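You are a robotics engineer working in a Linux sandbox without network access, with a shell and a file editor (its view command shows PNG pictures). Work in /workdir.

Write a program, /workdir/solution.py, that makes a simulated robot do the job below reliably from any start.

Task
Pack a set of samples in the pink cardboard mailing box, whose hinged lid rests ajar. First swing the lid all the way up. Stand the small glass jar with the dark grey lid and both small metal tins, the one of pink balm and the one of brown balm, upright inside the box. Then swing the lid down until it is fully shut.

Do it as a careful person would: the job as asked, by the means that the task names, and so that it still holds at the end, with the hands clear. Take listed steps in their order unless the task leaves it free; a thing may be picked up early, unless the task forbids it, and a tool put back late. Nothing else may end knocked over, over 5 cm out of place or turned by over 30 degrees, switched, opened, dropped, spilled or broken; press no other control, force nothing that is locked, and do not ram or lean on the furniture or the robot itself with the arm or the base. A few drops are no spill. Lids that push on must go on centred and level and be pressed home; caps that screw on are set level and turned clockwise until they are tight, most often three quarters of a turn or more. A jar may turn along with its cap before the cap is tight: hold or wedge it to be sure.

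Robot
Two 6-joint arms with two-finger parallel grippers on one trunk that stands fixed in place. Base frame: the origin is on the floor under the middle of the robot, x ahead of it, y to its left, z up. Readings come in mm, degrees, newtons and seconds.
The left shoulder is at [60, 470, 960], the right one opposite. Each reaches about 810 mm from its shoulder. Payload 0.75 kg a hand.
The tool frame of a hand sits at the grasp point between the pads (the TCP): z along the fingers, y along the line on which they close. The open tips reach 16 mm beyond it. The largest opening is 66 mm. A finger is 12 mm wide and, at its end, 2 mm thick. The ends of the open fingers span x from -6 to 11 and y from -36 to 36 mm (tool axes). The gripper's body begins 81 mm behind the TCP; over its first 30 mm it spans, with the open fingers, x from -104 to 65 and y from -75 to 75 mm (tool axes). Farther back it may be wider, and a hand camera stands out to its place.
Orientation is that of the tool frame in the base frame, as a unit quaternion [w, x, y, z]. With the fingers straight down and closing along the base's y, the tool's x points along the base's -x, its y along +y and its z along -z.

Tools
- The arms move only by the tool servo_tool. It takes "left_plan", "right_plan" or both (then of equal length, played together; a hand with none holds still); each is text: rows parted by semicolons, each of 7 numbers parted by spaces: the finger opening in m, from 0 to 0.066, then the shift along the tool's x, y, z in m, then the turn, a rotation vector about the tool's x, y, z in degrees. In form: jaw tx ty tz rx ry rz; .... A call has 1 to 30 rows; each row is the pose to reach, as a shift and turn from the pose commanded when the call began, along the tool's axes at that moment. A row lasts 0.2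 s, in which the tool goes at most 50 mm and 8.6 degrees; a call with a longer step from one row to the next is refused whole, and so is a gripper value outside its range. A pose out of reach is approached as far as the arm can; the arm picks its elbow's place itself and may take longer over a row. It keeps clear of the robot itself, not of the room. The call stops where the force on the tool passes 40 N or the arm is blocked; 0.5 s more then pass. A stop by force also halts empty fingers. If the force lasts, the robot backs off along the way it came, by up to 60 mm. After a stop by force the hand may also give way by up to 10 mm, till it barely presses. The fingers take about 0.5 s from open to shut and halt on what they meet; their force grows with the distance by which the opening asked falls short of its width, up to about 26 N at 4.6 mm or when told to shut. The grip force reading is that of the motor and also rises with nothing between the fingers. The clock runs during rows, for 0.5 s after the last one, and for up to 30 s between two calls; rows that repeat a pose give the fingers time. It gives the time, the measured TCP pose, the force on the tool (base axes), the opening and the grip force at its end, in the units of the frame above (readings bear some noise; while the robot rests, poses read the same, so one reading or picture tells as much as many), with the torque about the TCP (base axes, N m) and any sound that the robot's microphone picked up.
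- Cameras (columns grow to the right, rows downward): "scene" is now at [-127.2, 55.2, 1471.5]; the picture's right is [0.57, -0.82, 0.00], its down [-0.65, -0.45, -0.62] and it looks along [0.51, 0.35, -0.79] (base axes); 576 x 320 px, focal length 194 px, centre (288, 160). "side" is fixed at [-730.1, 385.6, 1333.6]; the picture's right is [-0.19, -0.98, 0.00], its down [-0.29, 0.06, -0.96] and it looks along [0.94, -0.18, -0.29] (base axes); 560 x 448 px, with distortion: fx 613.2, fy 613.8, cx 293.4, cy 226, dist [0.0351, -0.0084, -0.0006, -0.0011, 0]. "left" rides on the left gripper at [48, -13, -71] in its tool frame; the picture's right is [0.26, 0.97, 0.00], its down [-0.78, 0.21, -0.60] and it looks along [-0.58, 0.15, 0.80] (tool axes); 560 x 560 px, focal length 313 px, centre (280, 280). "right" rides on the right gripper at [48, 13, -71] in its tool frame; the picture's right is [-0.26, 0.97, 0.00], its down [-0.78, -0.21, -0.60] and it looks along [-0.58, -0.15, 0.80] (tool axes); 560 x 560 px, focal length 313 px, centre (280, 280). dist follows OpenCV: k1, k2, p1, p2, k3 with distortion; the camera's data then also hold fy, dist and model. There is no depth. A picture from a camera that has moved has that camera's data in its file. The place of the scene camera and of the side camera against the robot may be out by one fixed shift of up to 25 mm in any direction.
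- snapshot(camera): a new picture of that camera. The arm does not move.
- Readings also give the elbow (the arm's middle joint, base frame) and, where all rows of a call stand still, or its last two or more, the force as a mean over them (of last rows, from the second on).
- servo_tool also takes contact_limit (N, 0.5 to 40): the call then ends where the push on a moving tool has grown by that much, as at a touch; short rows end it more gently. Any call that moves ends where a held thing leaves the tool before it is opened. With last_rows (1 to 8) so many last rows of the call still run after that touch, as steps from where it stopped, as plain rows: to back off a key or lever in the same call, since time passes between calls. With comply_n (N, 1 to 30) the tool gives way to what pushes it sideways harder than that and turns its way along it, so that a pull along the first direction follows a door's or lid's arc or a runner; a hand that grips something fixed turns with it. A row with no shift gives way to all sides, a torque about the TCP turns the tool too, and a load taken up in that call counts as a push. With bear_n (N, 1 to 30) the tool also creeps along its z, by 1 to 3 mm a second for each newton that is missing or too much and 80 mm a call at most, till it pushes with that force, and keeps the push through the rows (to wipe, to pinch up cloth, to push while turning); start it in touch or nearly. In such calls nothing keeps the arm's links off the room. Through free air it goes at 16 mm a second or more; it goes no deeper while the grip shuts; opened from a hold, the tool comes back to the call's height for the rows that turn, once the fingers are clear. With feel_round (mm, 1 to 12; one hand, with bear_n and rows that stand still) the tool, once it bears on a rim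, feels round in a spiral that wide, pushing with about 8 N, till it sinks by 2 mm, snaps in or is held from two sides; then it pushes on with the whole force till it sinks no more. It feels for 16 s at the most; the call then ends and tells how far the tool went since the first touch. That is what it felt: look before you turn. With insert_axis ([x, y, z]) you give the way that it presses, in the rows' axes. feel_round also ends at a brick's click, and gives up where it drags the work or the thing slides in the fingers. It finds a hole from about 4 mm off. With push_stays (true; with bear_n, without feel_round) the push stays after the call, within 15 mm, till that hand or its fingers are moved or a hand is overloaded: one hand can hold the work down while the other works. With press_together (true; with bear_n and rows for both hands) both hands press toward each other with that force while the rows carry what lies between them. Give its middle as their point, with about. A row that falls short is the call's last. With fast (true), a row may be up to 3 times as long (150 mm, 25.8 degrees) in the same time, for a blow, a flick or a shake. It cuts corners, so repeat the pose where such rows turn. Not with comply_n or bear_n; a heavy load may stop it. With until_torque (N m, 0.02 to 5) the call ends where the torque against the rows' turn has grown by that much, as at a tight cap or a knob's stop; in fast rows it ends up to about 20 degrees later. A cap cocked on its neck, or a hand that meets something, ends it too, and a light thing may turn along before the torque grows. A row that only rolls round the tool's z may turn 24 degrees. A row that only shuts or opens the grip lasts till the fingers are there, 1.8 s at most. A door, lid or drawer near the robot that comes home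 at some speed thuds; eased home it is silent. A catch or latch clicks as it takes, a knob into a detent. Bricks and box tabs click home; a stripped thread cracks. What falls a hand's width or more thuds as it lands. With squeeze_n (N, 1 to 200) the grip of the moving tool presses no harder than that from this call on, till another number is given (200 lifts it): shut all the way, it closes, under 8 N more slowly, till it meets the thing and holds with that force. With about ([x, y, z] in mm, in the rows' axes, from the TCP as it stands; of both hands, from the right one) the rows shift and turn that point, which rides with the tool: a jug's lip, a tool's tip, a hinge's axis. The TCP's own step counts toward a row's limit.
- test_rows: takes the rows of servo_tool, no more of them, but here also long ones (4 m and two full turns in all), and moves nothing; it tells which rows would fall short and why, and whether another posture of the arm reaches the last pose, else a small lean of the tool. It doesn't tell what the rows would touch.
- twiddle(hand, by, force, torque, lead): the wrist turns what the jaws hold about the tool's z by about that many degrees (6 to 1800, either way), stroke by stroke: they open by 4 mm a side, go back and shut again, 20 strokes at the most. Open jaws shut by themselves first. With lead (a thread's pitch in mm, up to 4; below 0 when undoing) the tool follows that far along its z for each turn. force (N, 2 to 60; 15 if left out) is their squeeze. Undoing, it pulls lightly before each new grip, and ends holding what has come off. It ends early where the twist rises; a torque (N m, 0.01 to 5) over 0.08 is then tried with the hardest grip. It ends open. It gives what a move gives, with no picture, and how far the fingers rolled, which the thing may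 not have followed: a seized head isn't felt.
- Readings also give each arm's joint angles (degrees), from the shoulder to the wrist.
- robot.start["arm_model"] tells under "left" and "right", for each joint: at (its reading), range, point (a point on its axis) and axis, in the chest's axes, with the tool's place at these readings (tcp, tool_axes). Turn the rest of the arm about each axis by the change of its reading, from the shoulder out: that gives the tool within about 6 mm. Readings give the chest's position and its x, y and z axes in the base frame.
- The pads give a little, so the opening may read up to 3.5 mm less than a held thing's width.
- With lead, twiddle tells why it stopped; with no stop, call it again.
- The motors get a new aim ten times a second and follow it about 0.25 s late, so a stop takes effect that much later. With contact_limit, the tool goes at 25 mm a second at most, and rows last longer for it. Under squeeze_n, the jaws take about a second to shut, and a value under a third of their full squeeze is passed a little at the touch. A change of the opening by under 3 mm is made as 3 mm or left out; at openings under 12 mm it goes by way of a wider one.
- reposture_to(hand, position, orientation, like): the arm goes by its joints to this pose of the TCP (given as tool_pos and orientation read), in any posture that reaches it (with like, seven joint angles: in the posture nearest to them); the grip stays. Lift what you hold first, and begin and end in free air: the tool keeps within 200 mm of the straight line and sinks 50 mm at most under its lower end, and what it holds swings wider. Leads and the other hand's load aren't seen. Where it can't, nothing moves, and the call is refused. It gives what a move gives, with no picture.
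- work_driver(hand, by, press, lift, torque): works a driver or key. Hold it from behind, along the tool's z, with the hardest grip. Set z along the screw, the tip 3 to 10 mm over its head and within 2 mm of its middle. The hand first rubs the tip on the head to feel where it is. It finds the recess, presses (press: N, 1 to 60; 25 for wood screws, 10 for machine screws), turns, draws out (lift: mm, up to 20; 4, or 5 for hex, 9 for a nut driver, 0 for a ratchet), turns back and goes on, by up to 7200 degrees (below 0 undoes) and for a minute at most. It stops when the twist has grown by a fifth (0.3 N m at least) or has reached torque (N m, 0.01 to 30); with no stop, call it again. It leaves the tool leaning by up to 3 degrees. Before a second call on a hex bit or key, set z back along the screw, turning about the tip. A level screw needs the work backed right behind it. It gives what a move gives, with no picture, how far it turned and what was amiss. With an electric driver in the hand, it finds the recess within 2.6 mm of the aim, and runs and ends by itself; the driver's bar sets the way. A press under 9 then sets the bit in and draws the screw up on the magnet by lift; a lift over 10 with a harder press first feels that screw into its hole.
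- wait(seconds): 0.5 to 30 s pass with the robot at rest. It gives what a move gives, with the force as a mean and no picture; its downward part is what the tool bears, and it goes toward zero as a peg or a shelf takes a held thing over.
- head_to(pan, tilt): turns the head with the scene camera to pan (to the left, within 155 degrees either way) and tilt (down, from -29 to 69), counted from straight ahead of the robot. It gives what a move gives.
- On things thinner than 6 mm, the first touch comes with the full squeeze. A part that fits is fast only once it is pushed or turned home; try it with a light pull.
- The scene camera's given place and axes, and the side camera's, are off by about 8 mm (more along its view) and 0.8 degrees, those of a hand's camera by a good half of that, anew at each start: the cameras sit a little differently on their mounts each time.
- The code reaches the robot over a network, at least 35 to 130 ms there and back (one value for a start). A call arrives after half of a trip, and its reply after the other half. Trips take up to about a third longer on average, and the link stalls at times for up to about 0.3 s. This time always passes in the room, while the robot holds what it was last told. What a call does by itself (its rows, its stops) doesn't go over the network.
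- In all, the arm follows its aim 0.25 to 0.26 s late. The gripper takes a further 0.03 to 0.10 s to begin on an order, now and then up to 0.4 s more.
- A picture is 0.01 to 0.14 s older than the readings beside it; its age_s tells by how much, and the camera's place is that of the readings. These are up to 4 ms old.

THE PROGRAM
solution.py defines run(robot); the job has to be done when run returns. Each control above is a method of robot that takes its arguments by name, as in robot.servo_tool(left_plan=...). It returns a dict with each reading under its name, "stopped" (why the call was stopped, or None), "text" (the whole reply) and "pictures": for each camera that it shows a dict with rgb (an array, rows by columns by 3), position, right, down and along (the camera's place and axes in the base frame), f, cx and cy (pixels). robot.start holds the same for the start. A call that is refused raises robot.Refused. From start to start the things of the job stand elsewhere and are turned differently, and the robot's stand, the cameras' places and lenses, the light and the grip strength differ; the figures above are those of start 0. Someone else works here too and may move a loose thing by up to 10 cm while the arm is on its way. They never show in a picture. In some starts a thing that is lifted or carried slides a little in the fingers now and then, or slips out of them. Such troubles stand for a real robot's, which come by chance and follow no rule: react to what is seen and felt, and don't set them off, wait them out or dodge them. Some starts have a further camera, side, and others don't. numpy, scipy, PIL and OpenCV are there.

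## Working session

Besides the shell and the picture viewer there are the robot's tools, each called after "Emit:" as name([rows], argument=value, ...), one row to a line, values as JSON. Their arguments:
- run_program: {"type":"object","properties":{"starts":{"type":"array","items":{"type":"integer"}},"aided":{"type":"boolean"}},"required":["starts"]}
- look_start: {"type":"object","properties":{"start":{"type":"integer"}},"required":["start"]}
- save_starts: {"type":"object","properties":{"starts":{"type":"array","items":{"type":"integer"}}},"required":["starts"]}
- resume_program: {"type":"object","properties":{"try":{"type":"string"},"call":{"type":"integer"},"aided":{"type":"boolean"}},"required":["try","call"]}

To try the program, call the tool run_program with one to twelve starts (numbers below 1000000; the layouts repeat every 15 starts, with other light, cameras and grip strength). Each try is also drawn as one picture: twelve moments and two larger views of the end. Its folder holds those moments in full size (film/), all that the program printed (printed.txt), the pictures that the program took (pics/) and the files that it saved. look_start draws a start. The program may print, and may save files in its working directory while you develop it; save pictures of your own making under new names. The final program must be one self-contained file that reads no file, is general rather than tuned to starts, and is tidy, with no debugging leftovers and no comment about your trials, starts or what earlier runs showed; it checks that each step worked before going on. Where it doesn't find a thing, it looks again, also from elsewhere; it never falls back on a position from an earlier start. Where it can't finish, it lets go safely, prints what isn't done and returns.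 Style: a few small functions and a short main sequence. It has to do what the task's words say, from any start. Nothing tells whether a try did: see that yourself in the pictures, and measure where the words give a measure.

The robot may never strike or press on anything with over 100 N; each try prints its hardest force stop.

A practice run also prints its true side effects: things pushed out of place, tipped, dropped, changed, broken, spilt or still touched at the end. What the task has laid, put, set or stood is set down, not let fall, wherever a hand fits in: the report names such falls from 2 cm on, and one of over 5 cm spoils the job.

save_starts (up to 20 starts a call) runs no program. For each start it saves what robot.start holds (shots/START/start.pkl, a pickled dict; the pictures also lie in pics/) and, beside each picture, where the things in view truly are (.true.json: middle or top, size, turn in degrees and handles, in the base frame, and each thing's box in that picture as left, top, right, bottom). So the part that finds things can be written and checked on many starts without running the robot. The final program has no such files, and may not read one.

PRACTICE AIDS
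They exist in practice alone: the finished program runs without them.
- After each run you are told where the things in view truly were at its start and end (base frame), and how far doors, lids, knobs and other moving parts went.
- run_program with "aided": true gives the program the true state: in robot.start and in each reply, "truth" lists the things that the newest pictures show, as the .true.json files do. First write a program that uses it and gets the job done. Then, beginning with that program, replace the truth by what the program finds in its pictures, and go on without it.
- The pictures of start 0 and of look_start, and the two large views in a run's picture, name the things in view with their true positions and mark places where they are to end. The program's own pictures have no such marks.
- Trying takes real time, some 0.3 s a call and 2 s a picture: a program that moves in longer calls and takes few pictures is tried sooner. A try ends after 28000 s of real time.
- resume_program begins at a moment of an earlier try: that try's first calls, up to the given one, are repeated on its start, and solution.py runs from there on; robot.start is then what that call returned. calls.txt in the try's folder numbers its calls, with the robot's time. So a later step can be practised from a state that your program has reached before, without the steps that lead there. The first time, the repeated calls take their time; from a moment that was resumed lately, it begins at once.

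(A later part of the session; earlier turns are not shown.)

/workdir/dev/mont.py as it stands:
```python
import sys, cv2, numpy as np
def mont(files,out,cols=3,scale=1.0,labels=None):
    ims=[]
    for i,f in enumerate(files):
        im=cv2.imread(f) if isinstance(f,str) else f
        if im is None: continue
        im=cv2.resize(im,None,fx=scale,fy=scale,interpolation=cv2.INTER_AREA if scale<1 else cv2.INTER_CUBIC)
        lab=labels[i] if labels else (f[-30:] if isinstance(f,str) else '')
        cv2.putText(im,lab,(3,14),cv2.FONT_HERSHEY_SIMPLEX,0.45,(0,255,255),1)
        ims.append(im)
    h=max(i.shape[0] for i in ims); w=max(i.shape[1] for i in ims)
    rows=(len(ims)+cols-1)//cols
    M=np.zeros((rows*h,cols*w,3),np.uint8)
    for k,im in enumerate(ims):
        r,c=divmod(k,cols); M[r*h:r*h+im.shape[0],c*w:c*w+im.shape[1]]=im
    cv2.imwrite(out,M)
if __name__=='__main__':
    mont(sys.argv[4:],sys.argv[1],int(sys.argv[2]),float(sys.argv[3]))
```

```bash
cd /workdir; ls -la . src dev runs
```

```text
.:
total 60
drwxr-xr-x  8 agent agent  4096 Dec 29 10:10 .
drwxr-xr-x 22 root  root   4096 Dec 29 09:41 ..
drwxr-xr-x  2 agent agent  4096 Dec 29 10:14 dev
drwxr-xr-x  2 agent agent  4096 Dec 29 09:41 pics
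drwxr-xr-x  9 agent agent  4096 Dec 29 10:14 runs
drwxr-xr-x 21 agent agent  4096 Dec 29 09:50 shots
-rw-r--r--  1 agent agent 23760 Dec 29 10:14 solution.py
drwxr-xr-x  2 agent agent  4096 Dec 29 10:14 src
drwxr-xr-x  3 agent agent  4096 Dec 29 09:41 start0

dev:
total 110492
drwxr-xr-x 2 agent agent      4096 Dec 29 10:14 .
drwxr-xr-x 8 agent agent      4096 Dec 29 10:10 ..
-rw-r--r-- 1 agent agent      1034 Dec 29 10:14 data.py
-rw-r--r-- 1 agent agent      3532 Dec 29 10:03 fing.py
-rw-r--r-- 1 agent agent      2404 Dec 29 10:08 fing2.py
-rw-r--r-- 1 agent agent 106638339 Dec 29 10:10 fits.pkl
-rw-r--r-- 1 agent agent      1845 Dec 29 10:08 kin.py
-rw-r--r-- 1 agent agent      2531 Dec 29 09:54 lib0.py
-rw-r--r-- 1 agent agent   3194191 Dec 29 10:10 m1.png
-rw-r--r-- 1 agent agent    992797 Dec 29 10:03 m2.png
-rw-r--r-- 1 agent agent   2256018 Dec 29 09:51 m3.png
-rw-r--r-- 1 agent agent       864 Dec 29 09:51 mont.py
-rw-r--r-- 1 agent agent      2245 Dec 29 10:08 mounts.pkl
-rw-r--r-- 1 agent agent      1526 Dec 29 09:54 ov.py
-rw-r--r-- 1 agent agent      1059 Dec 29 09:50 summ.py
-rw-r--r-- 1 agent agent      1525 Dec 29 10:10 t_box.py
-rw-r--r-- 1 agent agent      1932 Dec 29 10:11 t_item.py
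-rw-r--r-- 1 agent agent      2180 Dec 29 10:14 tail.py

runs:
total 36
drwxr-xr-x 9 agent agent 4096 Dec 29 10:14 .
drwxr-xr-x 8 agent agent 4096 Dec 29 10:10 ..
drwxr-xr-x 4 agent agent 4096 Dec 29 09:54 002_start1
drwxr-xr-x 4 agent agent 4096 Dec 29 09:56 003_start1
drwxr-xr-x 4 agent agent 4096 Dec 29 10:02 004_start1
drwxr-xr-x 4 agent agent 4096 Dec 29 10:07 005_start3
drwxr-xr-x 4 agent agent 4096 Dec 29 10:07 005_start5
drwxr-xr-x 4 agent agent 4096 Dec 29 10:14 006_start7
drwxr-xr-x 4 agent agent 4096 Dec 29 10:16 006_start9

src:
total 32
drwxr-xr-x 2 agent agent  4096 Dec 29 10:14 .
drwxr-xr-x 8 agent agent  4096 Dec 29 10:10 ..
-rw-r--r-- 1 agent agent 11289 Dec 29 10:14 a_vision.py
-rw-r--r-- 1 agent agent  1360 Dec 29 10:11 b_items.py
-rw-r--r-- 1 agent agent  8190 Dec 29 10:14 d_arm.py
```

```bash
cd /workdir; cat src/a_vision.py src/b_items.py
```

```text
import copy
import math
from dataclasses import dataclass, replace

import cv2
import numpy as np
from scipy.spatial.transform import Rotation, Slerp

# Lengths are in mm and angles in degrees, in the base frame unless said otherwise.
UP = np.array([0.0, 0.0, 1.0])
TABLE_Z = 750.0
BOX_SIZE = np.array([130.0, 190.0, 60.0])       # front to hinge, along the hinge, height
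LID_SIZE = np.array([142.0, 190.0, 3.0])
HINGE = np.array([65.0, 0.0, 62.0])             # from the middle of the box's underside
WALL = 3.0
LID_OPEN = 130.0
OPEN = 66.0


def turn(*vector):
    """Rotation matrix of a rotation vector."""
    return Rotation.from_rotvec(vector, degrees=True).as_matrix()


def unit(v):
    return v / (np.linalg.norm(v, axis=-1, keepdims=True) + 1e-9)


def circle(radius, count):
    a = np.arange(count) * 2 * np.pi / count
    return radius * np.stack([np.cos(a), np.sin(a), 0 * a], 1)


def along(a, b, count):
    """Points spread between a and b, and the direction of the line at each."""
    share = (np.arange(count)[:, None] + 0.5) / count
    return a + share * (b - a), np.tile(unit(b - a), (count, 1))


# ---------------------------------------------------------------- pictures

def sample(image, uv, outside=0.0):
    flat = uv.reshape(-1, uv.shape[-2], 2).astype(np.float32)
    values = cv2.remap(image, flat[..., 0], flat[..., 1], cv2.INTER_LINEAR,
                       borderMode=cv2.BORDER_CONSTANT, borderValue=(outside,) * 3)
    return values.reshape(uv.shape[:-1] + image.shape[2:])


class View:
    """A hand picture, with the camera's place and maps of what the picture shows."""

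    def __init__(self, picture, tcp, axes, mount, opening):
        self.f, self.centre = picture["f"], np.array([picture["cx"], picture["cy"]]) - 0.5
        self.tcp, self.axes, self.mount, self.opening = tcp, axes, mount, opening
        log = np.log(cv2.GaussianBlur(picture["rgb"].astype(np.float32), (0, 0), 0.8) + 12)
        self.light = log[..., 1].copy()
        red, yellow = log[..., 0] - log[..., 1], log[..., 1] - log[..., 2]
        pale = (self.light > np.median(self.light)) & (np.abs(red) < 0.13)
        self.red = red - (np.median(red[pale]) if pale.mean() > 0.05 else 0.03)
        self.yellow = yellow - (np.median(yellow[pale]) if pale.mean() > 0.05 else 0.08)
        self.pink = np.clip(self.red - 0.5 * np.maximum(self.yellow, 0), -0.03, 0.3)
        self.clear = np.ones_like(self.light)
        self.clear[:3], self.clear[-3:], self.clear[:, :3], self.clear[:, -3:] = 0, 0, 0, 0

    @property
    def eye(self):
        return self.tcp + self.axes @ self.mount[0]

    def project(self, points):
        q = (points - self.eye) @ (self.axes @ self.mount[1])
        return np.clip(self.centre + self.f * q[..., :2] / np.maximum(q[..., 2:], 1e-3), -3e4, 3e4)

    def rays(self, uv):
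        return np.insert((uv - self.centre) / self.f, 2, 1, axis=-1) @ (self.axes @ self.mount[1]).T

    def outline(self, points, tangents):
        """Pixels of points on a curve, and the curve's normals there."""
        uv = self.project(points)
        t = unit(self.project(points + 0.1 * tangents) - uv)
        return uv, np.stack([t[:, 1], -t[:, 0]], 1)

    def changed(self, **parts):
        other = copy.copy(self)
        vars(other).update(parts)
        return other

    def hide(self, points):
        """Leaves out the part of the picture that a convex body covers."""
        hull = cv2.convexHull(np.round(self.project(points)).astype(np.int32))
        cv2.fillConvexPoly(self.clear, hull, 0)
        cv2.polylines(self.clear, [hull], True, 0, 11)


def edge_offsets(view, image, uv, normals, reach, least):
    """How far along each normal the image rises most steeply, and whether it does so at all."""
    steps = np.arange(-reach - 1.5, reach + 2, 0.5)
    line = uv[:, None] + steps[:, None] * normals[:, None]
    aside = normals[:, None, ::-1] * [1.2, -1.2]
    profile = sum(sample(image, line + k * aside) for k in (-1, 0, 1)) / 3
    rise = (profile[:, 4:] - profile[:, :-4]) * (sample(view.clear, line)[:, 2:-2] > 0.99)
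    steps, rows = steps[2:-2], np.arange(len(uv))
    best = (rise * (1 - 0.5 * (steps / reach) ** 2))[:, 1:-1].argmax(1) + 1
    before, peak, after = rise[rows, best - 1], rise[rows, best], rise[rows, best + 1]
    shift = np.clip((before - after) / np.minimum(before - 2 * peak + after, -1e-6), -2, 2) / 4
    return steps[best] + shift, peak > least


def fit_edges(view, image, model, guess, spread, reaches, least):
    """Bends model(x) -> (pixels, normals, shown) onto the image's edges, x staying near guess.

    Returns x, the share of the shown points that lie on an edge, and how many are shown."""
    guess, stiffness = np.array(guess, float), np.array(spread, float) ** -2
    x = guess.copy()
    for reach in reaches:
        uv, normals, shown = model(x)
        shown = shown & (sample(view.clear, uv) > 0.99)
        offset, found = edge_offsets(view, image, uv, normals, reach, least)
        slope = np.stack([((model(x + d)[0] - uv) * normals).sum(1) / 0.02
                          for d in 0.02 * np.eye(len(x))], 1)
        step = np.zeros(len(x))
        for scale in (reach, reach / 2, reach / 3, reach / 3):
            weight = 0.4 * (shown & found) / (1 + ((offset - slope @ step) / scale) ** 2) ** 2
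            step = np.linalg.solve((slope.T * weight) @ slope + np.diag(stiffness),
                                   slope.T @ (weight * offset) + stiffness * (guess - x))
        x += step
    on_edge = shown & found & (np.abs(offset - slope @ step) < 1.5)
    return x, on_edge.sum() / max(shown.sum(), 1), int(shown.sum())


# ---------------------------------------------------------------- the fingers in the picture

def finger_corners(side, opening):
    """The finger's outline as its camera sees it, from root to tip to root (tool frame)."""
    corners = np.array([[18.2, 19.5, -25.6], [10.1, 2.2, 14.4], [10.1, -0.05, 14.4],
                        [0.5, -0.15, 14.2], [-23.3, 6.5, -50.8]])
    return (corners + [0, opening / 2, 0]) * [1, side, 1]


def hide_fingers(view):
    for side in (-1, 1):
        corners = finger_corners(side, view.opening)
        roots = corners[[1, 3]] + 1.6 * (corners[[0, 4]] - corners[[1, 3]])
        view.hide(np.vstack([corners, roots]) @ view.axes.T + view.tcp)


def fit_mount(view):
    """Where the camera truly sits on the hand, from the outline of the open fingers."""
    lines = []
    for side in (-1, 1):
        c = finger_corners(side, view.opening)
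        lines += [along(*c[[i, i + 1][::-side]], n) for i, n in ((0, 24), (2, 8), (3, 24))]
    points, tangents = (np.vstack(part) for part in zip(*lines))
    on_hand = view.changed(tcp=np.zeros(3), axes=np.eye(3))

    def mount(x):
        return view.mount[0] + x[:3], view.mount[1] @ turn(*x[3:])

    def model(x):
        return *on_hand.changed(mount=mount(x)).outline(points, tangents), True

    def contrast(shift):
        uv, normals, _ = model(np.r_[shift, 0, 0, 0])
        inner, outer = sample(view.light, np.stack([uv - 4 * normals, uv + 4 * normals]), 4.0)
        return np.clip(outer - inner, 0, 0.6).mean()

    shifts = np.mgrid[-12:13:2, -12:13:2, -15:16:3].reshape(3, -1).T
    guess = np.r_[max(shifts, key=contrast), 0, 0, 0]
    x, quality, _ = fit_edges(view, view.light, model, guess, [4, 4, 4, 0.3, 0.3, 0.3],
                              (10, 6, 4, 3), 0.1)
    return mount(x), quality


# ---------------------------------------------------------------- the box

@dataclass
class Box:
    foot: np.ndarray        # middle of the underside
    yaw: float              # direction from the front wall to the hinge
    lid: float              # 0 is shut

    def point(self, local):
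        return self.foot + np.asarray(local) @ turn(0, 0, self.yaw).T

    def local(self, point):
        return (point - self.foot) @ turn(0, 0, self.yaw)

    def on_arc(self, angle, radius, sideways=0.0):
        return self.point(HINGE + turn(0, angle, 0) @ [-radius, sideways, 0])

    def blocks(self):
        """The body and the lid, each as middle, axes and half size."""
        axes = turn(0, 0, self.yaw)
        return [(self.foot + UP * BOX_SIZE[2] / 2, axes, BOX_SIZE / 2),
                (self.on_arc(self.lid, LID_SIZE[0] / 2), axes @ turn(0, self.lid, 0), LID_SIZE / 2)]

    def edges(self):
        """Points along all edges of body and lid, and the edges' directions."""
        parts = [(middle + (BLOCK_EDGES[0] * half) @ axes.T, BLOCK_EDGES[1] @ axes.T)
                 for middle, axes, half in self.blocks()]
        keep = np.r_[BLOCK_EDGES[1][:, 2] >= 0, BLOCK_EDGES[1][:, 2] == 0]
        return [np.vstack(part)[keep] for part in zip(*parts)]

    def hit_by(self, eye, rays):
        hit = False
        for middle, axes, half in self.blocks():
            start, way = (eye - middle) @ axes, rays @ axes + 1e-9
            a, b = (-half - start) / way, (half - start) / way
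            hit = hit | (np.maximum(np.minimum(a, b).max(-1), 0) < np.maximum(a, b).min(-1))
        return hit

    def outline(self, view):
        """Pixels of the edges, normals into the box, and which of them are on its silhouette."""
        uv, normals = view.outline(*self.edges())
        ahead, behind = (self.hit_by(view.eye, view.rays(uv + s * normals)) for s in (0.5, -0.5))
        return uv, normals * np.where(ahead, 1, -1)[:, None], ahead != behind


BLOCK_EDGES = [np.vstack(part) for part in zip(*(
    along(np.roll([-1.0, a, b], axis), np.roll([1.0, a, b], axis), (20, 28, 8)[axis])
    for axis in range(3) for a in (-1, 1) for b in (-1, 1)))]


def search_box(view, guess, span, yaws, lids):
    """The place near guess where the box's silhouette has most pink inside and least outside."""
    pink = cv2.GaussianBlur(np.clip(view.pink / 0.08 - 0.4, 0, 1), (0, 0), 2)
    step = max(span / 12, 4)
    ticks = np.arange(-span, span + 1, step)
    shifts = np.stack(np.meshgrid(ticks, ticks, [0]), -1).reshape(-1, 1, 3)
    best, best_score = guess, -1
    for box in (replace(guess, yaw=yaw, lid=lid) for yaw in yaws for lid in lids):
        _, normals, shown = box.outline(view)
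        uv = view.project(box.edges()[0][shown][::2] + shifts)
        across = normals[shown][::2] * 0.9 * step * view.f / np.linalg.norm(view.eye - box.foot)
        seen = sample(view.clear, uv + across) * sample(view.clear, uv - across)
        score = (seen * (sample(pink, uv + across) - sample(pink, uv - across))).mean(1)
        if score.max() > best_score:
            best, best_score = replace(box, foot=box.foot + shifts[score.argmax(), 0]), score.max()
    return best


def fit_box(view, guess, lid_spread=10.0, tilt_spread=2.5):
    """The box and the hand's true tilt that fit the picture, how well, and on how many points."""
    def unpack(x):
        return Box(x[:3], x[3], x[4]), turn(x[5], x[6], 0)

    def model(x):
        box, tilt = unpack(x)
        return box.outline(view.changed(axes=tilt @ view.axes))

    x, quality, count = fit_edges(view, view.pink, model, [*guess.foot, guess.yaw, guess.lid, 0, 0],
                                  [30, 30, 10, 8, lid_spread, tilt_spread, tilt_spread],
                                  (20, 14, 10, 7, 5, 4, 3), 0.025)
    return *unpack(x), quality, count


# ---------------------------------------------------------------- the samples

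@dataclass(frozen=True)
class Sample:
    name: str
    radius: float
    height: float
    face: float             # radius of the dark circle on top: the lid, or the tin's mouth
    skirt: float            # how far that dark part runs down the side
    slot: tuple             # its place in the box


JAR = Sample("glass jar", 26.0, 51.0, 22.0, 12.0, (0, 0))
BROWN_TIN = Sample("tin of brown balm", 21.0, 42.0, 19.0, 0.0, (0, 0))
PINK_TIN = Sample("tin of pink balm", 21.0, 42.0, 19.0, 0.0, (0, 0))
RING = circle(1.0, 48)


def fit_face(view, thing, guess):
    """The middle of a standing sample's top near guess, how well it fits, and on how many points."""
    def model(x):
        tilted = view.changed(axes=turn(x[3], x[4], 0) @ view.axes)
        near_side = RING @ (tilted.eye - x[:3]) > thing.face
        points = x[:3] + thing.face * RING - thing.skirt * near_side[:, None] * UP
        uv, normals = tilted.outline(points, np.cross(UP, RING))
        return uv, -normals, True

    size = thing.face * view.f / np.linalg.norm(view.eye - guess)
    reaches = np.maximum(np.round(size * np.array([0.3, 0.2, 0.12, 0.08])), 3)
    x, quality, count = fit_edges(view, view.light, model, [*guess, 0, 0], [20, 20, 12, 2, 2], reaches, 0.08)
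    return x, quality, count
```

```bash
cd /workdir; cat src/d_arm.py dev/tail.py dev/data.py
```

```text
# ---------------------------------------------------------------- an arm

class Trouble(Exception):
    """A step did not go as planned."""


def tool(heading=0.0, lean=0.0):
    """Tool axes with the fingers down, then leaning forward; the camera looks along heading."""
    return turn(0, 0, heading) @ turn(0, -lean, 0) @ np.diag([-1.0, 1.0, -1.0])


def angle_between(a, b):
    return np.degrees(Rotation.from_matrix(a.T @ b).magnitude())


def heading_of(vector):
    return math.degrees(math.atan2(vector[1], vector[0]))


def spread_poses(poses, speed):
    """One pose for each 0.2 s along the path, with a gentle start and end."""
    points, axes = np.array([p for p, _ in poses]), [a for _, a in poses]
    lengths = [max(np.linalg.norm(points[i + 1] - points[i]), 5 * angle_between(*axes[i:i + 2]), 0.01)
               for i in range(len(poses) - 1)]
    marks = np.r_[0, np.cumsum(lengths)]
    share = np.linspace(0, 1, math.ceil(marks[-1] / (0.2 * speed)) + 2)[1:]
    at = np.minimum(marks[-1] * share ** 2 * (3 - 2 * share), marks[-1])
    return list(zip(np.stack([np.interp(at, marks, c) for c in points.T], 1),
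                    Slerp(marks, Rotation.from_matrix(axes))(at).as_matrix()))


class Arm:
    JOINTS = [0, 1, 3, 4, 5, 6]
    # How far friction leaves each joint from its command, after it has moved up and down.
    LAG = np.array([[-0.2, -0.1, -0.1, -0.15, -0.2, -0.25], [0.2, 1.6, 1.0, 0.15, 0.25, 0.2]])

    def __init__(self, robot, hand):
        self.robot, self.hand, self.side = robot, hand, 1 if hand == "left" else -1
        model, chest = robot.start["arm_model"][hand], np.array(robot.start["chest position"])
        self.zero, self.limits, self.pivots, self.hinges = (
            np.array(model[key])[self.JOINTS] for key in ("at", "range", "point", "axis"))
        self.pivots, self.hinges = self.pivots + chest, unit(self.hinges)
        self.zero_pose = model["tcp"] + chest, np.transpose(model["tool_axes"])
        self.shoulder, self.lag, self.jaw = self.pivots[1], self.LAG.copy(), OPEN
        self.read(robot.start)
        self.command = self.tcp, self.axes
        picture = robot.start["pictures"][hand]
        camera = np.stack([picture[key] for key in ("right", "down", "along")], 1)
        self.given_mount = self.axes.T @ (picture["position"] - self.tcp), self.axes.T @ camera
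        self.mount, self.backdrops = self.given_mount, []

    def read(self, reply):
        self.tcp = np.array(reply[self.hand + "_tool_pos"], float)
        self.axes = Rotation.from_quat(np.roll(reply[self.hand + "_orientation"], -1)).as_matrix()
        self.joints = np.array(reply[self.hand + "_joint angles"])[self.JOINTS]
        self.opening = reply[self.hand + "_grip_width"]

    def forward(self, joints):
        """The tool's place and axes at these joint angles, and the arm's Jacobian."""
        turns = Rotation.from_rotvec(self.hinges * (joints - self.zero)[:, None], degrees=True).as_matrix()
        axes, shift, hinges, pivots = np.eye(3), np.zeros(3), [], []
        for hinge, pivot, step in zip(self.hinges, self.pivots, turns):
            hinges.append(axes @ hinge)
            pivots.append(axes @ pivot + shift)
            axes, shift = axes @ step, axes @ (pivot - step @ pivot) + shift
        tcp = axes @ self.zero_pose[0] + shift
        return tcp, axes @ self.zero_pose[1], np.hstack([np.cross(hinges, tcp - pivots), hinges]).T

    def inverse(self, tcp, axes, joints):
        """Joint angles for a pose, found from the given ones on; None if it is out of reach."""
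        for _ in range(40):
            place, turned, jacobian = self.forward(joints)
            error = np.r_[tcp - place, Rotation.from_matrix(axes @ turned.T).as_rotvec()]
            if np.abs(error[:3]).max() < 0.02 and np.abs(error[3:]).max() < 2e-4:
                return joints
            step = np.degrees(np.linalg.lstsq(jacobian, error, rcond=None)[0])
            joints = np.clip(joints + step * min(1, 20 / np.abs(step).max()), *self.limits.T)
        return None

    def reaches(self, tcp, axes):
        """Whether the wrist can get to this pose with the elbow still a little bent."""
        upper, fore = np.linalg.norm(self.pivots[[2, 4]] - self.pivots[[1, 2]], axis=1)
        wrist = tcp - axes[:, 2] * np.linalg.norm(self.zero_pose[0] - self.pivots[4])
        return np.linalg.norm(wrist - self.shoulder) < upper + fore - 20

    def settle_at(self, tcp):
        """Gives the arm a whole pose, so that its command is known again."""
        quaternion = np.roll(Rotation.from_matrix(self.axes).as_quat(), 1)
        command = np.array(tcp), self.axes
        self.read(self.robot.reposture_to(hand=self.hand, position=command[0].tolist(),
                                          orientation=quaternion.tolist()))
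        self.command = command

    def play(self, commands):
        for first in range(0, len(commands), 30):
            (tcp, axes), part = self.command, commands[first:first + 30]
            rows = [np.r_[self.jaw / 1000, axes.T @ (p - tcp) / 1000,
                          Rotation.from_matrix(axes.T @ a).as_rotvec(degrees=True)] for p, a in part]
            plan = ";".join(" ".join(f"{value:.5f}" for value in row) for row in rows)
            reply = self.robot.servo_tool(**{self.hand + "_plan": plan})
            self.read(reply)
            self.command = part[-1]
            if reply["stopped"]:
                self.settle_at(self.tcp)
                raise Trouble(f"the {self.hand} arm was stopped: {reply['stopped']}")

    def move(self, *poses, speed=110.0, pressing=False):
        """Moves through (place, axes) poses, leading each joint by what friction holds back."""
        begin = joints = self.inverse(self.tcp, self.axes, self.joints)
        lag, commands = joints - self.inverse(*self.command, joints), [self.command]
        for pose in spread_poses([(self.tcp, self.axes), *poses], speed):
            before, joints = joints, self.inverse(*pose, joints)
            if joints is None:
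                raise Trouble(f"the {self.hand} arm cannot reach {np.round(pose[0])}")
            lag = np.clip(lag - 10 * (joints - before), *self.lag)
            command = self.forward(joints - lag)[:2]
            if (np.linalg.norm(command[0] - commands[-1][0]) > 48
                    or angle_between(command[1], commands[-1][1]) > 8.3):
                commands += spread_poses([commands[-1], command], 120)[:-1]
            commands.append(command)
        self.play(commands[1:] + commands[-1:])
        if not pressing:
            ended = self.inverse(self.tcp, self.axes, self.joints)
            for edge, way in enumerate((1, -1)):
                moved = (way * (ended - begin) > 0.2) & (lag == self.lag[edge])
                seen = np.clip(ended - joints + lag, self.LAG[edge] - 0.8, self.LAG[edge] + 0.8)
                self.lag[edge, moved] = seen[moved]
            self.lag.sort(axis=0)

    def grip(self, opening):
        self.jaw = opening
        self.play([self.command] * 2)

    def look(self):
        """A picture from the hand, with the fingers left out; the first few also place the camera."""
        picture = self.robot.snapshot(camera=self.hand)["pictures"][self.hand]
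        view = View(picture, self.tcp, self.axes, self.given_mount, self.opening)
        if self.opening > OPEN - 1 and len(self.backdrops) < 6:
            self.backdrops.append(view.light)
            mount, quality = fit_mount(view.changed(light=np.mean(self.backdrops, 0)))
            if quality > 0.6:
                self.mount = mount
        view.mount = self.mount
        hide_fingers(view)
        return view

    def vantage(self, spot, height):
        """A pose at this height with spot in view: above it, or as near as the arm reaches."""
        outward = unit((spot - self.shoulder) * [1, 1, 0])
        for back in range(0, 600, 10):
            tcp = np.r_[(spot - back * outward)[:2], height]
            axes = tool(min(back / 100, 1) * heading_of(outward) - 15 * self.side)
            if self.reaches(tcp, axes):
                return tcp, axes
        raise Trouble(f"the {self.hand} arm finds no view of {np.round(spot)}")


# ---- DEV TAIL
import pickle, time
np.set_printoptions(suppress=True, linewidth=200, precision=1)
LOG=[]; TRUE={}; LINES=[]
def dbg(*a): LINES.append(' '.join(str(x) for x in a))
class Spy:
    def __init__(s,r): s.r=r; s.start=r.start; s.Refused=r.Refused; s.n=0; s.seen={}; s.note(r.start)
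    def note(s,rep):
        for t in rep.get('truth',[]):
            n=t['name']
            if n=='balm tin':
                c=np.array(t['centre']); old=[k for k in TRUE if k.startswith('tin')]; both=[u for u in rep['truth'] if u['name']==n]
                n='tin%d'%both.index(t) if len(both)==2 and len(old)<2 else (min(old,key=lambda k:np.linalg.norm(TRUE[k][0]-c)) if len(old)==2 else None)
                if n is None: continue
            elif n=='pink mailer lid': TRUE['lid']=t['now']; continue
            elif n not in('pink mailer','sample jar'): continue
            v=(np.array(t['centre']),t.get('yaw'),t.get('tilt'))
            if n not in TRUE or np.abs(TRUE[n][0]-v[0]).max()>1.5 or abs(TRUE[n][2]-v[2])>3: dbg('      TRUE',n,*v); TRUE[n]=v
    def __getattr__(s,name):
        def call(**k):
            rep=getattr(s.r,name)(**k); s.n+=1; s.note(rep)
            if rep['stopped'] or 'heard' in rep['text']: dbg('   !! call',s.n,name,rep['stopped'],[l for l in rep['text'].split('\n') if 'heard' in l])
            s.last=rep; return rep
        return call
_move,_look=Arm.move,Arm.look
def move(s,*p,**k):
    try: _move(s,*p,**k)
    finally: dbg('   #%d %s to'%(s.robot.n,s.hand[0]),p[-1][0],'h%.0f'%heading_of(np.cross(p[-1][1][:,1],UP)),'err',s.tcp-p[-1][0],'%.1f'%angle_between(s.axes,p[-1][1]),'w',s.opening,'lid',TRUE.get('lid'))
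def look(s):
    v=_look(s); rep=s.robot.last; pic=dict(rep['pictures'][s.hand]); pic['rgb']=cv2.imencode('.png',pic['rgb'])[1]
    LOG.append(dict(n=s.robot.n,hand=s.hand,pic=pic,tcp=s.tcp,axes=s.axes,mount=s.mount,opening=s.opening,truth=rep.get('truth'),true=dict(TRUE))); dbg('   #%d look %d'%(s.robot.n,len(LOG)-1)); return v
Arm.move,Arm.look=move,look
_run=run
def run(robot):
    try: _run(Spy(robot))
    finally:
        pickle.dump(LOG,open('log.pkl','wb')); open('dbg.txt','w').write('\n'.join(LINES)+'\n')
import pickle,sys,cv2,os,glob,numpy as np
sys.path[:0]=['dev','src']
from mont import mont
np.set_printoptions(suppress=True,linewidth=200,precision=1)
from scipy.spatial.transform import Rotation
def quat_R(q): return Rotation.from_quat([q[1],q[2],q[3],q[0]]).as_matrix()
NOM={'left':(np.array([47.96,-12.64,-70.5]),Rotation.from_matrix([[.2558,-.7761,-.5764],[.9667,.2054,.1524],[0,-.5962,.8028]]).as_matrix()),
     'right':(np.array([48.05,12.72,-70.37]),Rotation.from_matrix([[-.2567,-.7758,-.5764],[.9665,-.206,-.1531],[0,-.5964,.8027]]).as_matrix())}
def tool_of(pic,h):
    C=np.stack([pic['right'],pic['down'],pic['along']],1); R=Rotation.from_matrix(C@NOM[h][1].T).as_matrix(); return pic['position']-R@NOM[h][0],R
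def draw(im,uv,col=(0,255,0)):
    for u in uv:
        if (abs(u)<2000).all(): cv2.circle(im,tuple(np.round(u*8).astype(int)),8,col,-1,cv2.LINE_AA,3)
def load(run):
    L=pickle.load(open(glob.glob(f'runs/{run}/log.pkl')[0],'rb'))
    for r in L: r['pic']['rgb']=cv2.imdecode(r['pic']['rgb'],1)
    return L
```

```bash
cd /workdir; cat runs/006_start9/dbg.txt; tail -60 solution.py | head -5; grep -n "def run" -A45 solution.py | head -70; cat dev/mont.py; cat dev/t_item.py
```

```text
      TRUE sample jar [410. 110. 774.] -90.0 0
      TRUE tin0 [410. -30. 771.] -90.0 0
      TRUE tin1 [497. 191. 771.] 66.0 0
      TRUE pink mailer [450. 330. 780.] -90.0 0
   #3 r to [ 335.   -66.1 1080. ] h60 err [ 2.1  1.3 -2.4] 0.3 w 66.0 lid 29.3
   #4 look 0
   #5 r to [ 350.1  -80.1 1080. ] h42 err [ 1.2  1.5 -7.1] 0.9 w 66.0 lid 29.3
   #6 look 1
   #7 r to [ 367.3  -95.5 1080. ] h25 err [ 0.1 -0.2 -1.8] 0.1 w 66.0 lid 29.3
   #8 look 2
   #9 r to [ 380. -120. 1080.] h15 err [ 0.8  0.3 -0.2] 0.3 w 66.0 lid 29.3
   #10 look 3
   #11 r to [ 380. -160. 1080.] h15 err [ 0.2  0.9 -0.4] 0.1 w 66.0 lid 29.3
   #12 look 4
   #13 r to [ 380. -200. 1080.] h15 err [ 0.9 -1.4  0.9] 0.2 w 66.0 lid 29.3
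   #14 look 5
   #15 r to [ 380. -240. 1080.] h15 err [-2.1  0.6 -0.5] 0.1 w 66.0 lid 29.3
   #16 look 6
   #17 r to [ 300. -470. 1090.] h0 err [-2.6 -0.4  2.3] 0.8 w 66.0 lid 29.3
   #18 l to [400. 270. 990.] h-15 err [ 0.3 -1.4 -0.8] 0.3 w 66.0 lid 29.3
   #19 look 7
   #20 l to [400. 235. 990.] h-15 err [-0.2  0.6 -0.3] 0.3 w 66.0 lid 29.3
   #21 look 8
   #22 l to [400. 200. 990.] h-15 err [-0.8  0.4  0.7] 0.1 w 66.0 lid 29.3
   #23 look 9
   #24 l to [400. 165. 990.] h-15 err [ 0.1  0.2 -1.3] 0.2 w 66.0 lid 29.3
   #25 look 10
   #26 l to [400. 130. 990.] h-15 err [-0.4  0.  -0.4] 0.2 w 66.0 lid 29.3
   #27 look 11
   #28 l to [400.  95. 990.] h-15 err [ 0.7  0.  -0.6] 0.2 w 66.0 lid 29.3
   #29 look 12
   #30 l to [400.  60. 990.] h-15 err [-0.1  0.3 -0.4] 0.5 w 66.0 lid 29.3
   #31 look 13
   #32 l to [381.8  48.8 990. ] h-31 err [ 0.8  1.1 -4.8] 0.9 w 66.0 lid 29.3
   #33 look 14
   #34 l to [371.1  30.8 990. ] h-42 err [-0.7 -0.6  0.8] 0.5 w 66.0 lid 29.3
   #35 look 15
   #36 l to [355.9  21.8 990. ] h-60 err [  1.1  -0.1 -12.6] 0.9 w 66.0 lid 29.3
   #37 look 16
   #38 l to [342.1  13.6 990. ] h-73 err [-0.4  0.1 -8.8] 1.2 w 66.0 lid 29.3
   #39 look 17
   #40 l to [329.6   6.  990. ] h-75 err [ 0.2 -1.4 -6. ] 0.5 w 66.0 lid 29.3
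   #41 look 18
[-0.8 -0.1 -2.3] [[-0.1  0.6  0.3 -0.  -0.1 -0.3]
 [ 0.2  1.6  0.4  0.1  0.3  0.2]] [ 6.6 -5.2 -9.9]
   #43 l to [410. 110. 900.] h-50 err [ 2.2  0.3 -5.6] 0.6 w 66.0 lid 29.3
   #44 l to [412.2 110.3 854.4] h-50 err [ 0.7 -0.7  2.3] 0.2 w 66.0 lid 29.3
   #45 l to [415.9 109.6 846.7] h-50 err [-0.4 -0.5  1. ] 0.3 w 66.0 lid 29.3
   #46 l to [412.5 111.1 837.7] h-50 err [-0.6  0.9 -1.6] 0.3 w 66.0 lid 29.3
   #47 l to [411.9 108.  836.1] h-50 err [-1.6  2.  -2.1] 0.7 w 66.0 lid 29.3
   #48 l to [410.3 110.  864. ] h-50 err [-0.3 -0.3 -1.9] 0.2 w 66.0 lid 29.3
   #49 l to [410.  109.7 867.1] h-50 err [-1.   0.8 -2.5] 0.4 w 66.0 lid 29.3
   #50 l to [411.  112.5 864.6] h-50 err [-0.8  1.  -1.8] 0.1 w 66.0 lid 29.3
   #51 l to [410.2 113.5 857.8] h-50 err [0.2 0.2 3.3] 0.1 w 66.0 lid 29.3
   #52 l to [410.4 113.7 921.1] h-50 err [-0.2  1.2 -0.4] 0.7 w 66.0 lid 29.3
        """A pose at this height with spot in view: above it, or as near as the arm reaches."""
        outward = unit((spot - self.shoulder) * [1, 1, 0])
        for back in range(0, 600, 10):
            tcp = np.r_[(spot - back * outward)[:2], height]
            axes = tool(min(back / 100, 1) * heading_of(outward) - 15 * self.side)
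444:def run(robot):
445-    L,R=Arm(robot,'left'),Arm(robot,'right')
446-    R.settle_at(np.r_[R.tcp[:2],1090]); L.settle_at(L.tcp)
447-    b=np.array([t for t in robot.start['truth'] if t['name']=='pink mailer'][0]['centre'])
448-    for y in range(0,-241,-40):
449-        R.move(R.vantage(np.array([b[0]-70,y,0]),1080)); R.look()
450-    R.move((np.array([300,-470,1090.]),tool()))
451-    for y in range(270,-130,-35):
452-        L.move(L.vantage(np.array([b[0]-50,y,0]),990)); L.look()
453-    L.settle_at(L.tcp); dbg(L.tcp-L.command[0],L.lag,L.mount[0]-L.given_mount[0])
454-    L.move((np.array([b[0]-40,110,900.]),tool(-50,10)))
455-    for d in ([0,0,-40],[3,0,-10],[-3,2,-10],[0,-4,0],[0,0,30],[0,0,5],[2,2,0],[0,0,-5],[0,0,60]):
456-        L.move((L.tcp+d,tool(-50,10)),speed=50)
457-
458-
459-# ---- DEV TAIL
460-import pickle, time
461-np.set_printoptions(suppress=True, linewidth=200, precision=1)
462-LOG=[]; TRUE={}; LINES=[]
463-def dbg(*a): LINES.append(' '.join(str(x) for x in a))
464-class Spy:
465-    def __init__(s,r): s.r=r; s.start=r.start; s.Refused=r.Refused; s.n=0; s.seen={}; s.note(r.start)
466-    def note(s,rep):
467-        for t in rep.get('truth',[]):
468-            n=t['name']
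469-            if n=='balm tin':
470-                c=np.array(t['centre']); old=[k for k in TRUE if k.startswith('tin')]; both=[u for u in rep['truth'] if u['name']==n]
471-                n='tin%d'%both.index(t) if len(both)==2 and len(old)<2 else (min(old,key=lambda k:np.linalg.norm(TRUE[k][0]-c)) if len(old)==2 else None)
472-                if n is None: continue
473-            elif n=='pink mailer lid': TRUE['lid']=t['now']; continue
474-            elif n not in('pink mailer','sample jar'): continue
475-            v=(np.array(t['centre']),t.get('yaw'),t.get('tilt'))
476-            if n not in TRUE or np.abs(TRUE[n][0]-v[0]).max()>1.5 or abs(TRUE[n][2]-v[2])>3: dbg('      TRUE',n,*v); TRUE[n]=v
477-    def __getattr__(s,name):
478-        def call(**k):
479-            rep=getattr(s.r,name)(**k); s.n+=1; s.note(rep)
480-            if rep['stopped'] or 'heard' in rep['text']: dbg('   !! call',s.n,name,rep['stopped'],[l for l in rep['text'].split('\n') if 'heard' in l])
481-            s.last=rep; return rep
482-        return call
483-_move,_look=Arm.move,Arm.look
484-def move(s,*p,**k):
485-    try: _move(s,*p,**k)
486-    finally: dbg('   #%d %s to'%(s.robot.n,s.hand[0]),p[-1][0],'h%.0f'%heading_of(np.cross(p[-1][1][:,1],UP)),'err',s.tcp-p[-1][0],'%.1f'%angle_between(s.axes,p[-1][1]),'w',s.opening,'lid',TRUE.get('lid'))
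487-def look(s):
488-    v=_look(s); rep=s.robot.last; pic=dict(rep['pictures'][s.hand]); pic['rgb']=cv2.imencode('.png',pic['rgb'])[1]
489-    LOG.append(dict(n=s.robot.n,hand=s.hand,pic=pic,tcp=s.tcp,axes=s.axes,mount=s.mount,opening=s.opening,truth=rep.get('truth'),true=dict(TRUE))); dbg('   #%d look %d'%(s.robot.n,len(LOG)-1)); return v
--
492:def run(robot):
493-    try: _run(Spy(robot))
494-    finally:
495-        pickle.dump(LOG,open('log.pkl','wb')); open('dbg.txt','w').write('\n'.join(LINES)+'\n')
import sys, cv2, numpy as np
def mont(files,out,cols=3,scale=1.0,labels=None):
    ims=[]
    for i,f in enumerate(files):
        im=cv2.imread(f) if isinstance(f,str) else f
        if im is None: continue
        im=cv2.resize(im,None,fx=scale,fy=scale,interpolation=cv2.INTER_AREA if scale<1 else cv2.INTER_CUBIC)
        lab=labels[i] if labels else (f[-30:] if isinstance(f,str) else '')
        cv2.putText(im,lab,(3,14),cv2.FONT_HERSHEY_SIMPLEX,0.45,(0,255,255),1)
        ims.append(im)
    h=max(i.shape[0] for i in ims); w=max(i.shape[1] for i in ims)
    rows=(len(ims)+cols-1)//cols
    M=np.zeros((rows*h,cols*w,3),np.uint8)
    for k,im in enumerate(ims):
        r,c=divmod(k,cols); M[r*h:r*h+im.shape[0],c*w:c*w+im.shape[1]]=im
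    cv2.imwrite(out,M)
if __name__=='__main__':
    mont(sys.argv[4:],sys.argv[1],int(sys.argv[2]),float(sys.argv[3]))
from data import *
exec(open('src/a_vision.py').read()+open('src/b_items.py').read())
np.set_printoptions(precision=2)
def truth_items(tr):
    out=[]; b=[t for t in tr if t['name']=='pink mailer']
    for t in tr:
        if t['name']=='sample jar': out.append((JAR,np.array([*t['centre'][:2],801.])))
        if t['name']=='balm tin': out.append((BROWN_TIN if t['centre'][1]>100 else PINK_TIN,np.array([*t['centre'][:2],792.])))
    return out
ims=[]
for run in ('004_start1','005_start3','005_start5'):
    L=pickle.load(open(f'runs/{run}/log.pkl','rb')); mount={}
    for h in('left','right'):
        vs=[View(r['pictures'][h],*tool_of(r['pictures'][h],h),NOM[h],66) for i,r in enumerate(L) if h in r['pictures'] and (r['rep'][h+'_grip_width']>65 if 'rep' in r else i<10)][:5]
        if vs: mount[h],q=fit_mount(vs[0].changed(light=np.mean([v.light for v in vs],0))); print('mount',mount[h][0]-NOM[h][0],q)
    for i,r in enumerate(L):
      for h in mount:
        if h not in r['pictures']: continue
        pic=r['pictures'][h]; p,R=tool_of(pic,h); w=r['rep'][h+'_grip_width'] if 'rep' in r else 66
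        if w<65: continue
        v=View(pic,p,R,mount[h],w); hide_fingers(v)
        for th,c in truth_items(r['truth']):
            if np.linalg.norm((c-p)[:2])>90: continue
            if th is JAR and run=='004_start1' and i>13: c=p+[0,0,15]
            g=np.mgrid[-24:25:2,-24:25:2,0:1].reshape(3,-1).T[:,None]+c
            sc=np.clip(sample(v.light,v.project(g+RING*(th.face+3)))-sample(v.light,v.project(g+RING*(th.face-3))),0,.5).mean(1)
            x,q,n=fit_face(v,th,g[sc.argmax(),0])
            vt=v.changed(axes=turn(x[3],x[4],0)@R); uv=vt.project(x[:3]+np.vstack([RING*5,RING*10,RING*14]))
            print(run,i,h[0],th.name[-10:],'tcp z %.0f'%p[2],'err',x[:3]-c,'tilt',x[3:],'q %.2f'%q,n,'red/yel/light',np.array([np.median(sample(m,uv)) for m in(v.red,v.yellow,v.light)]),'in tool',vt.axes.T@(x[:3]-p))
```

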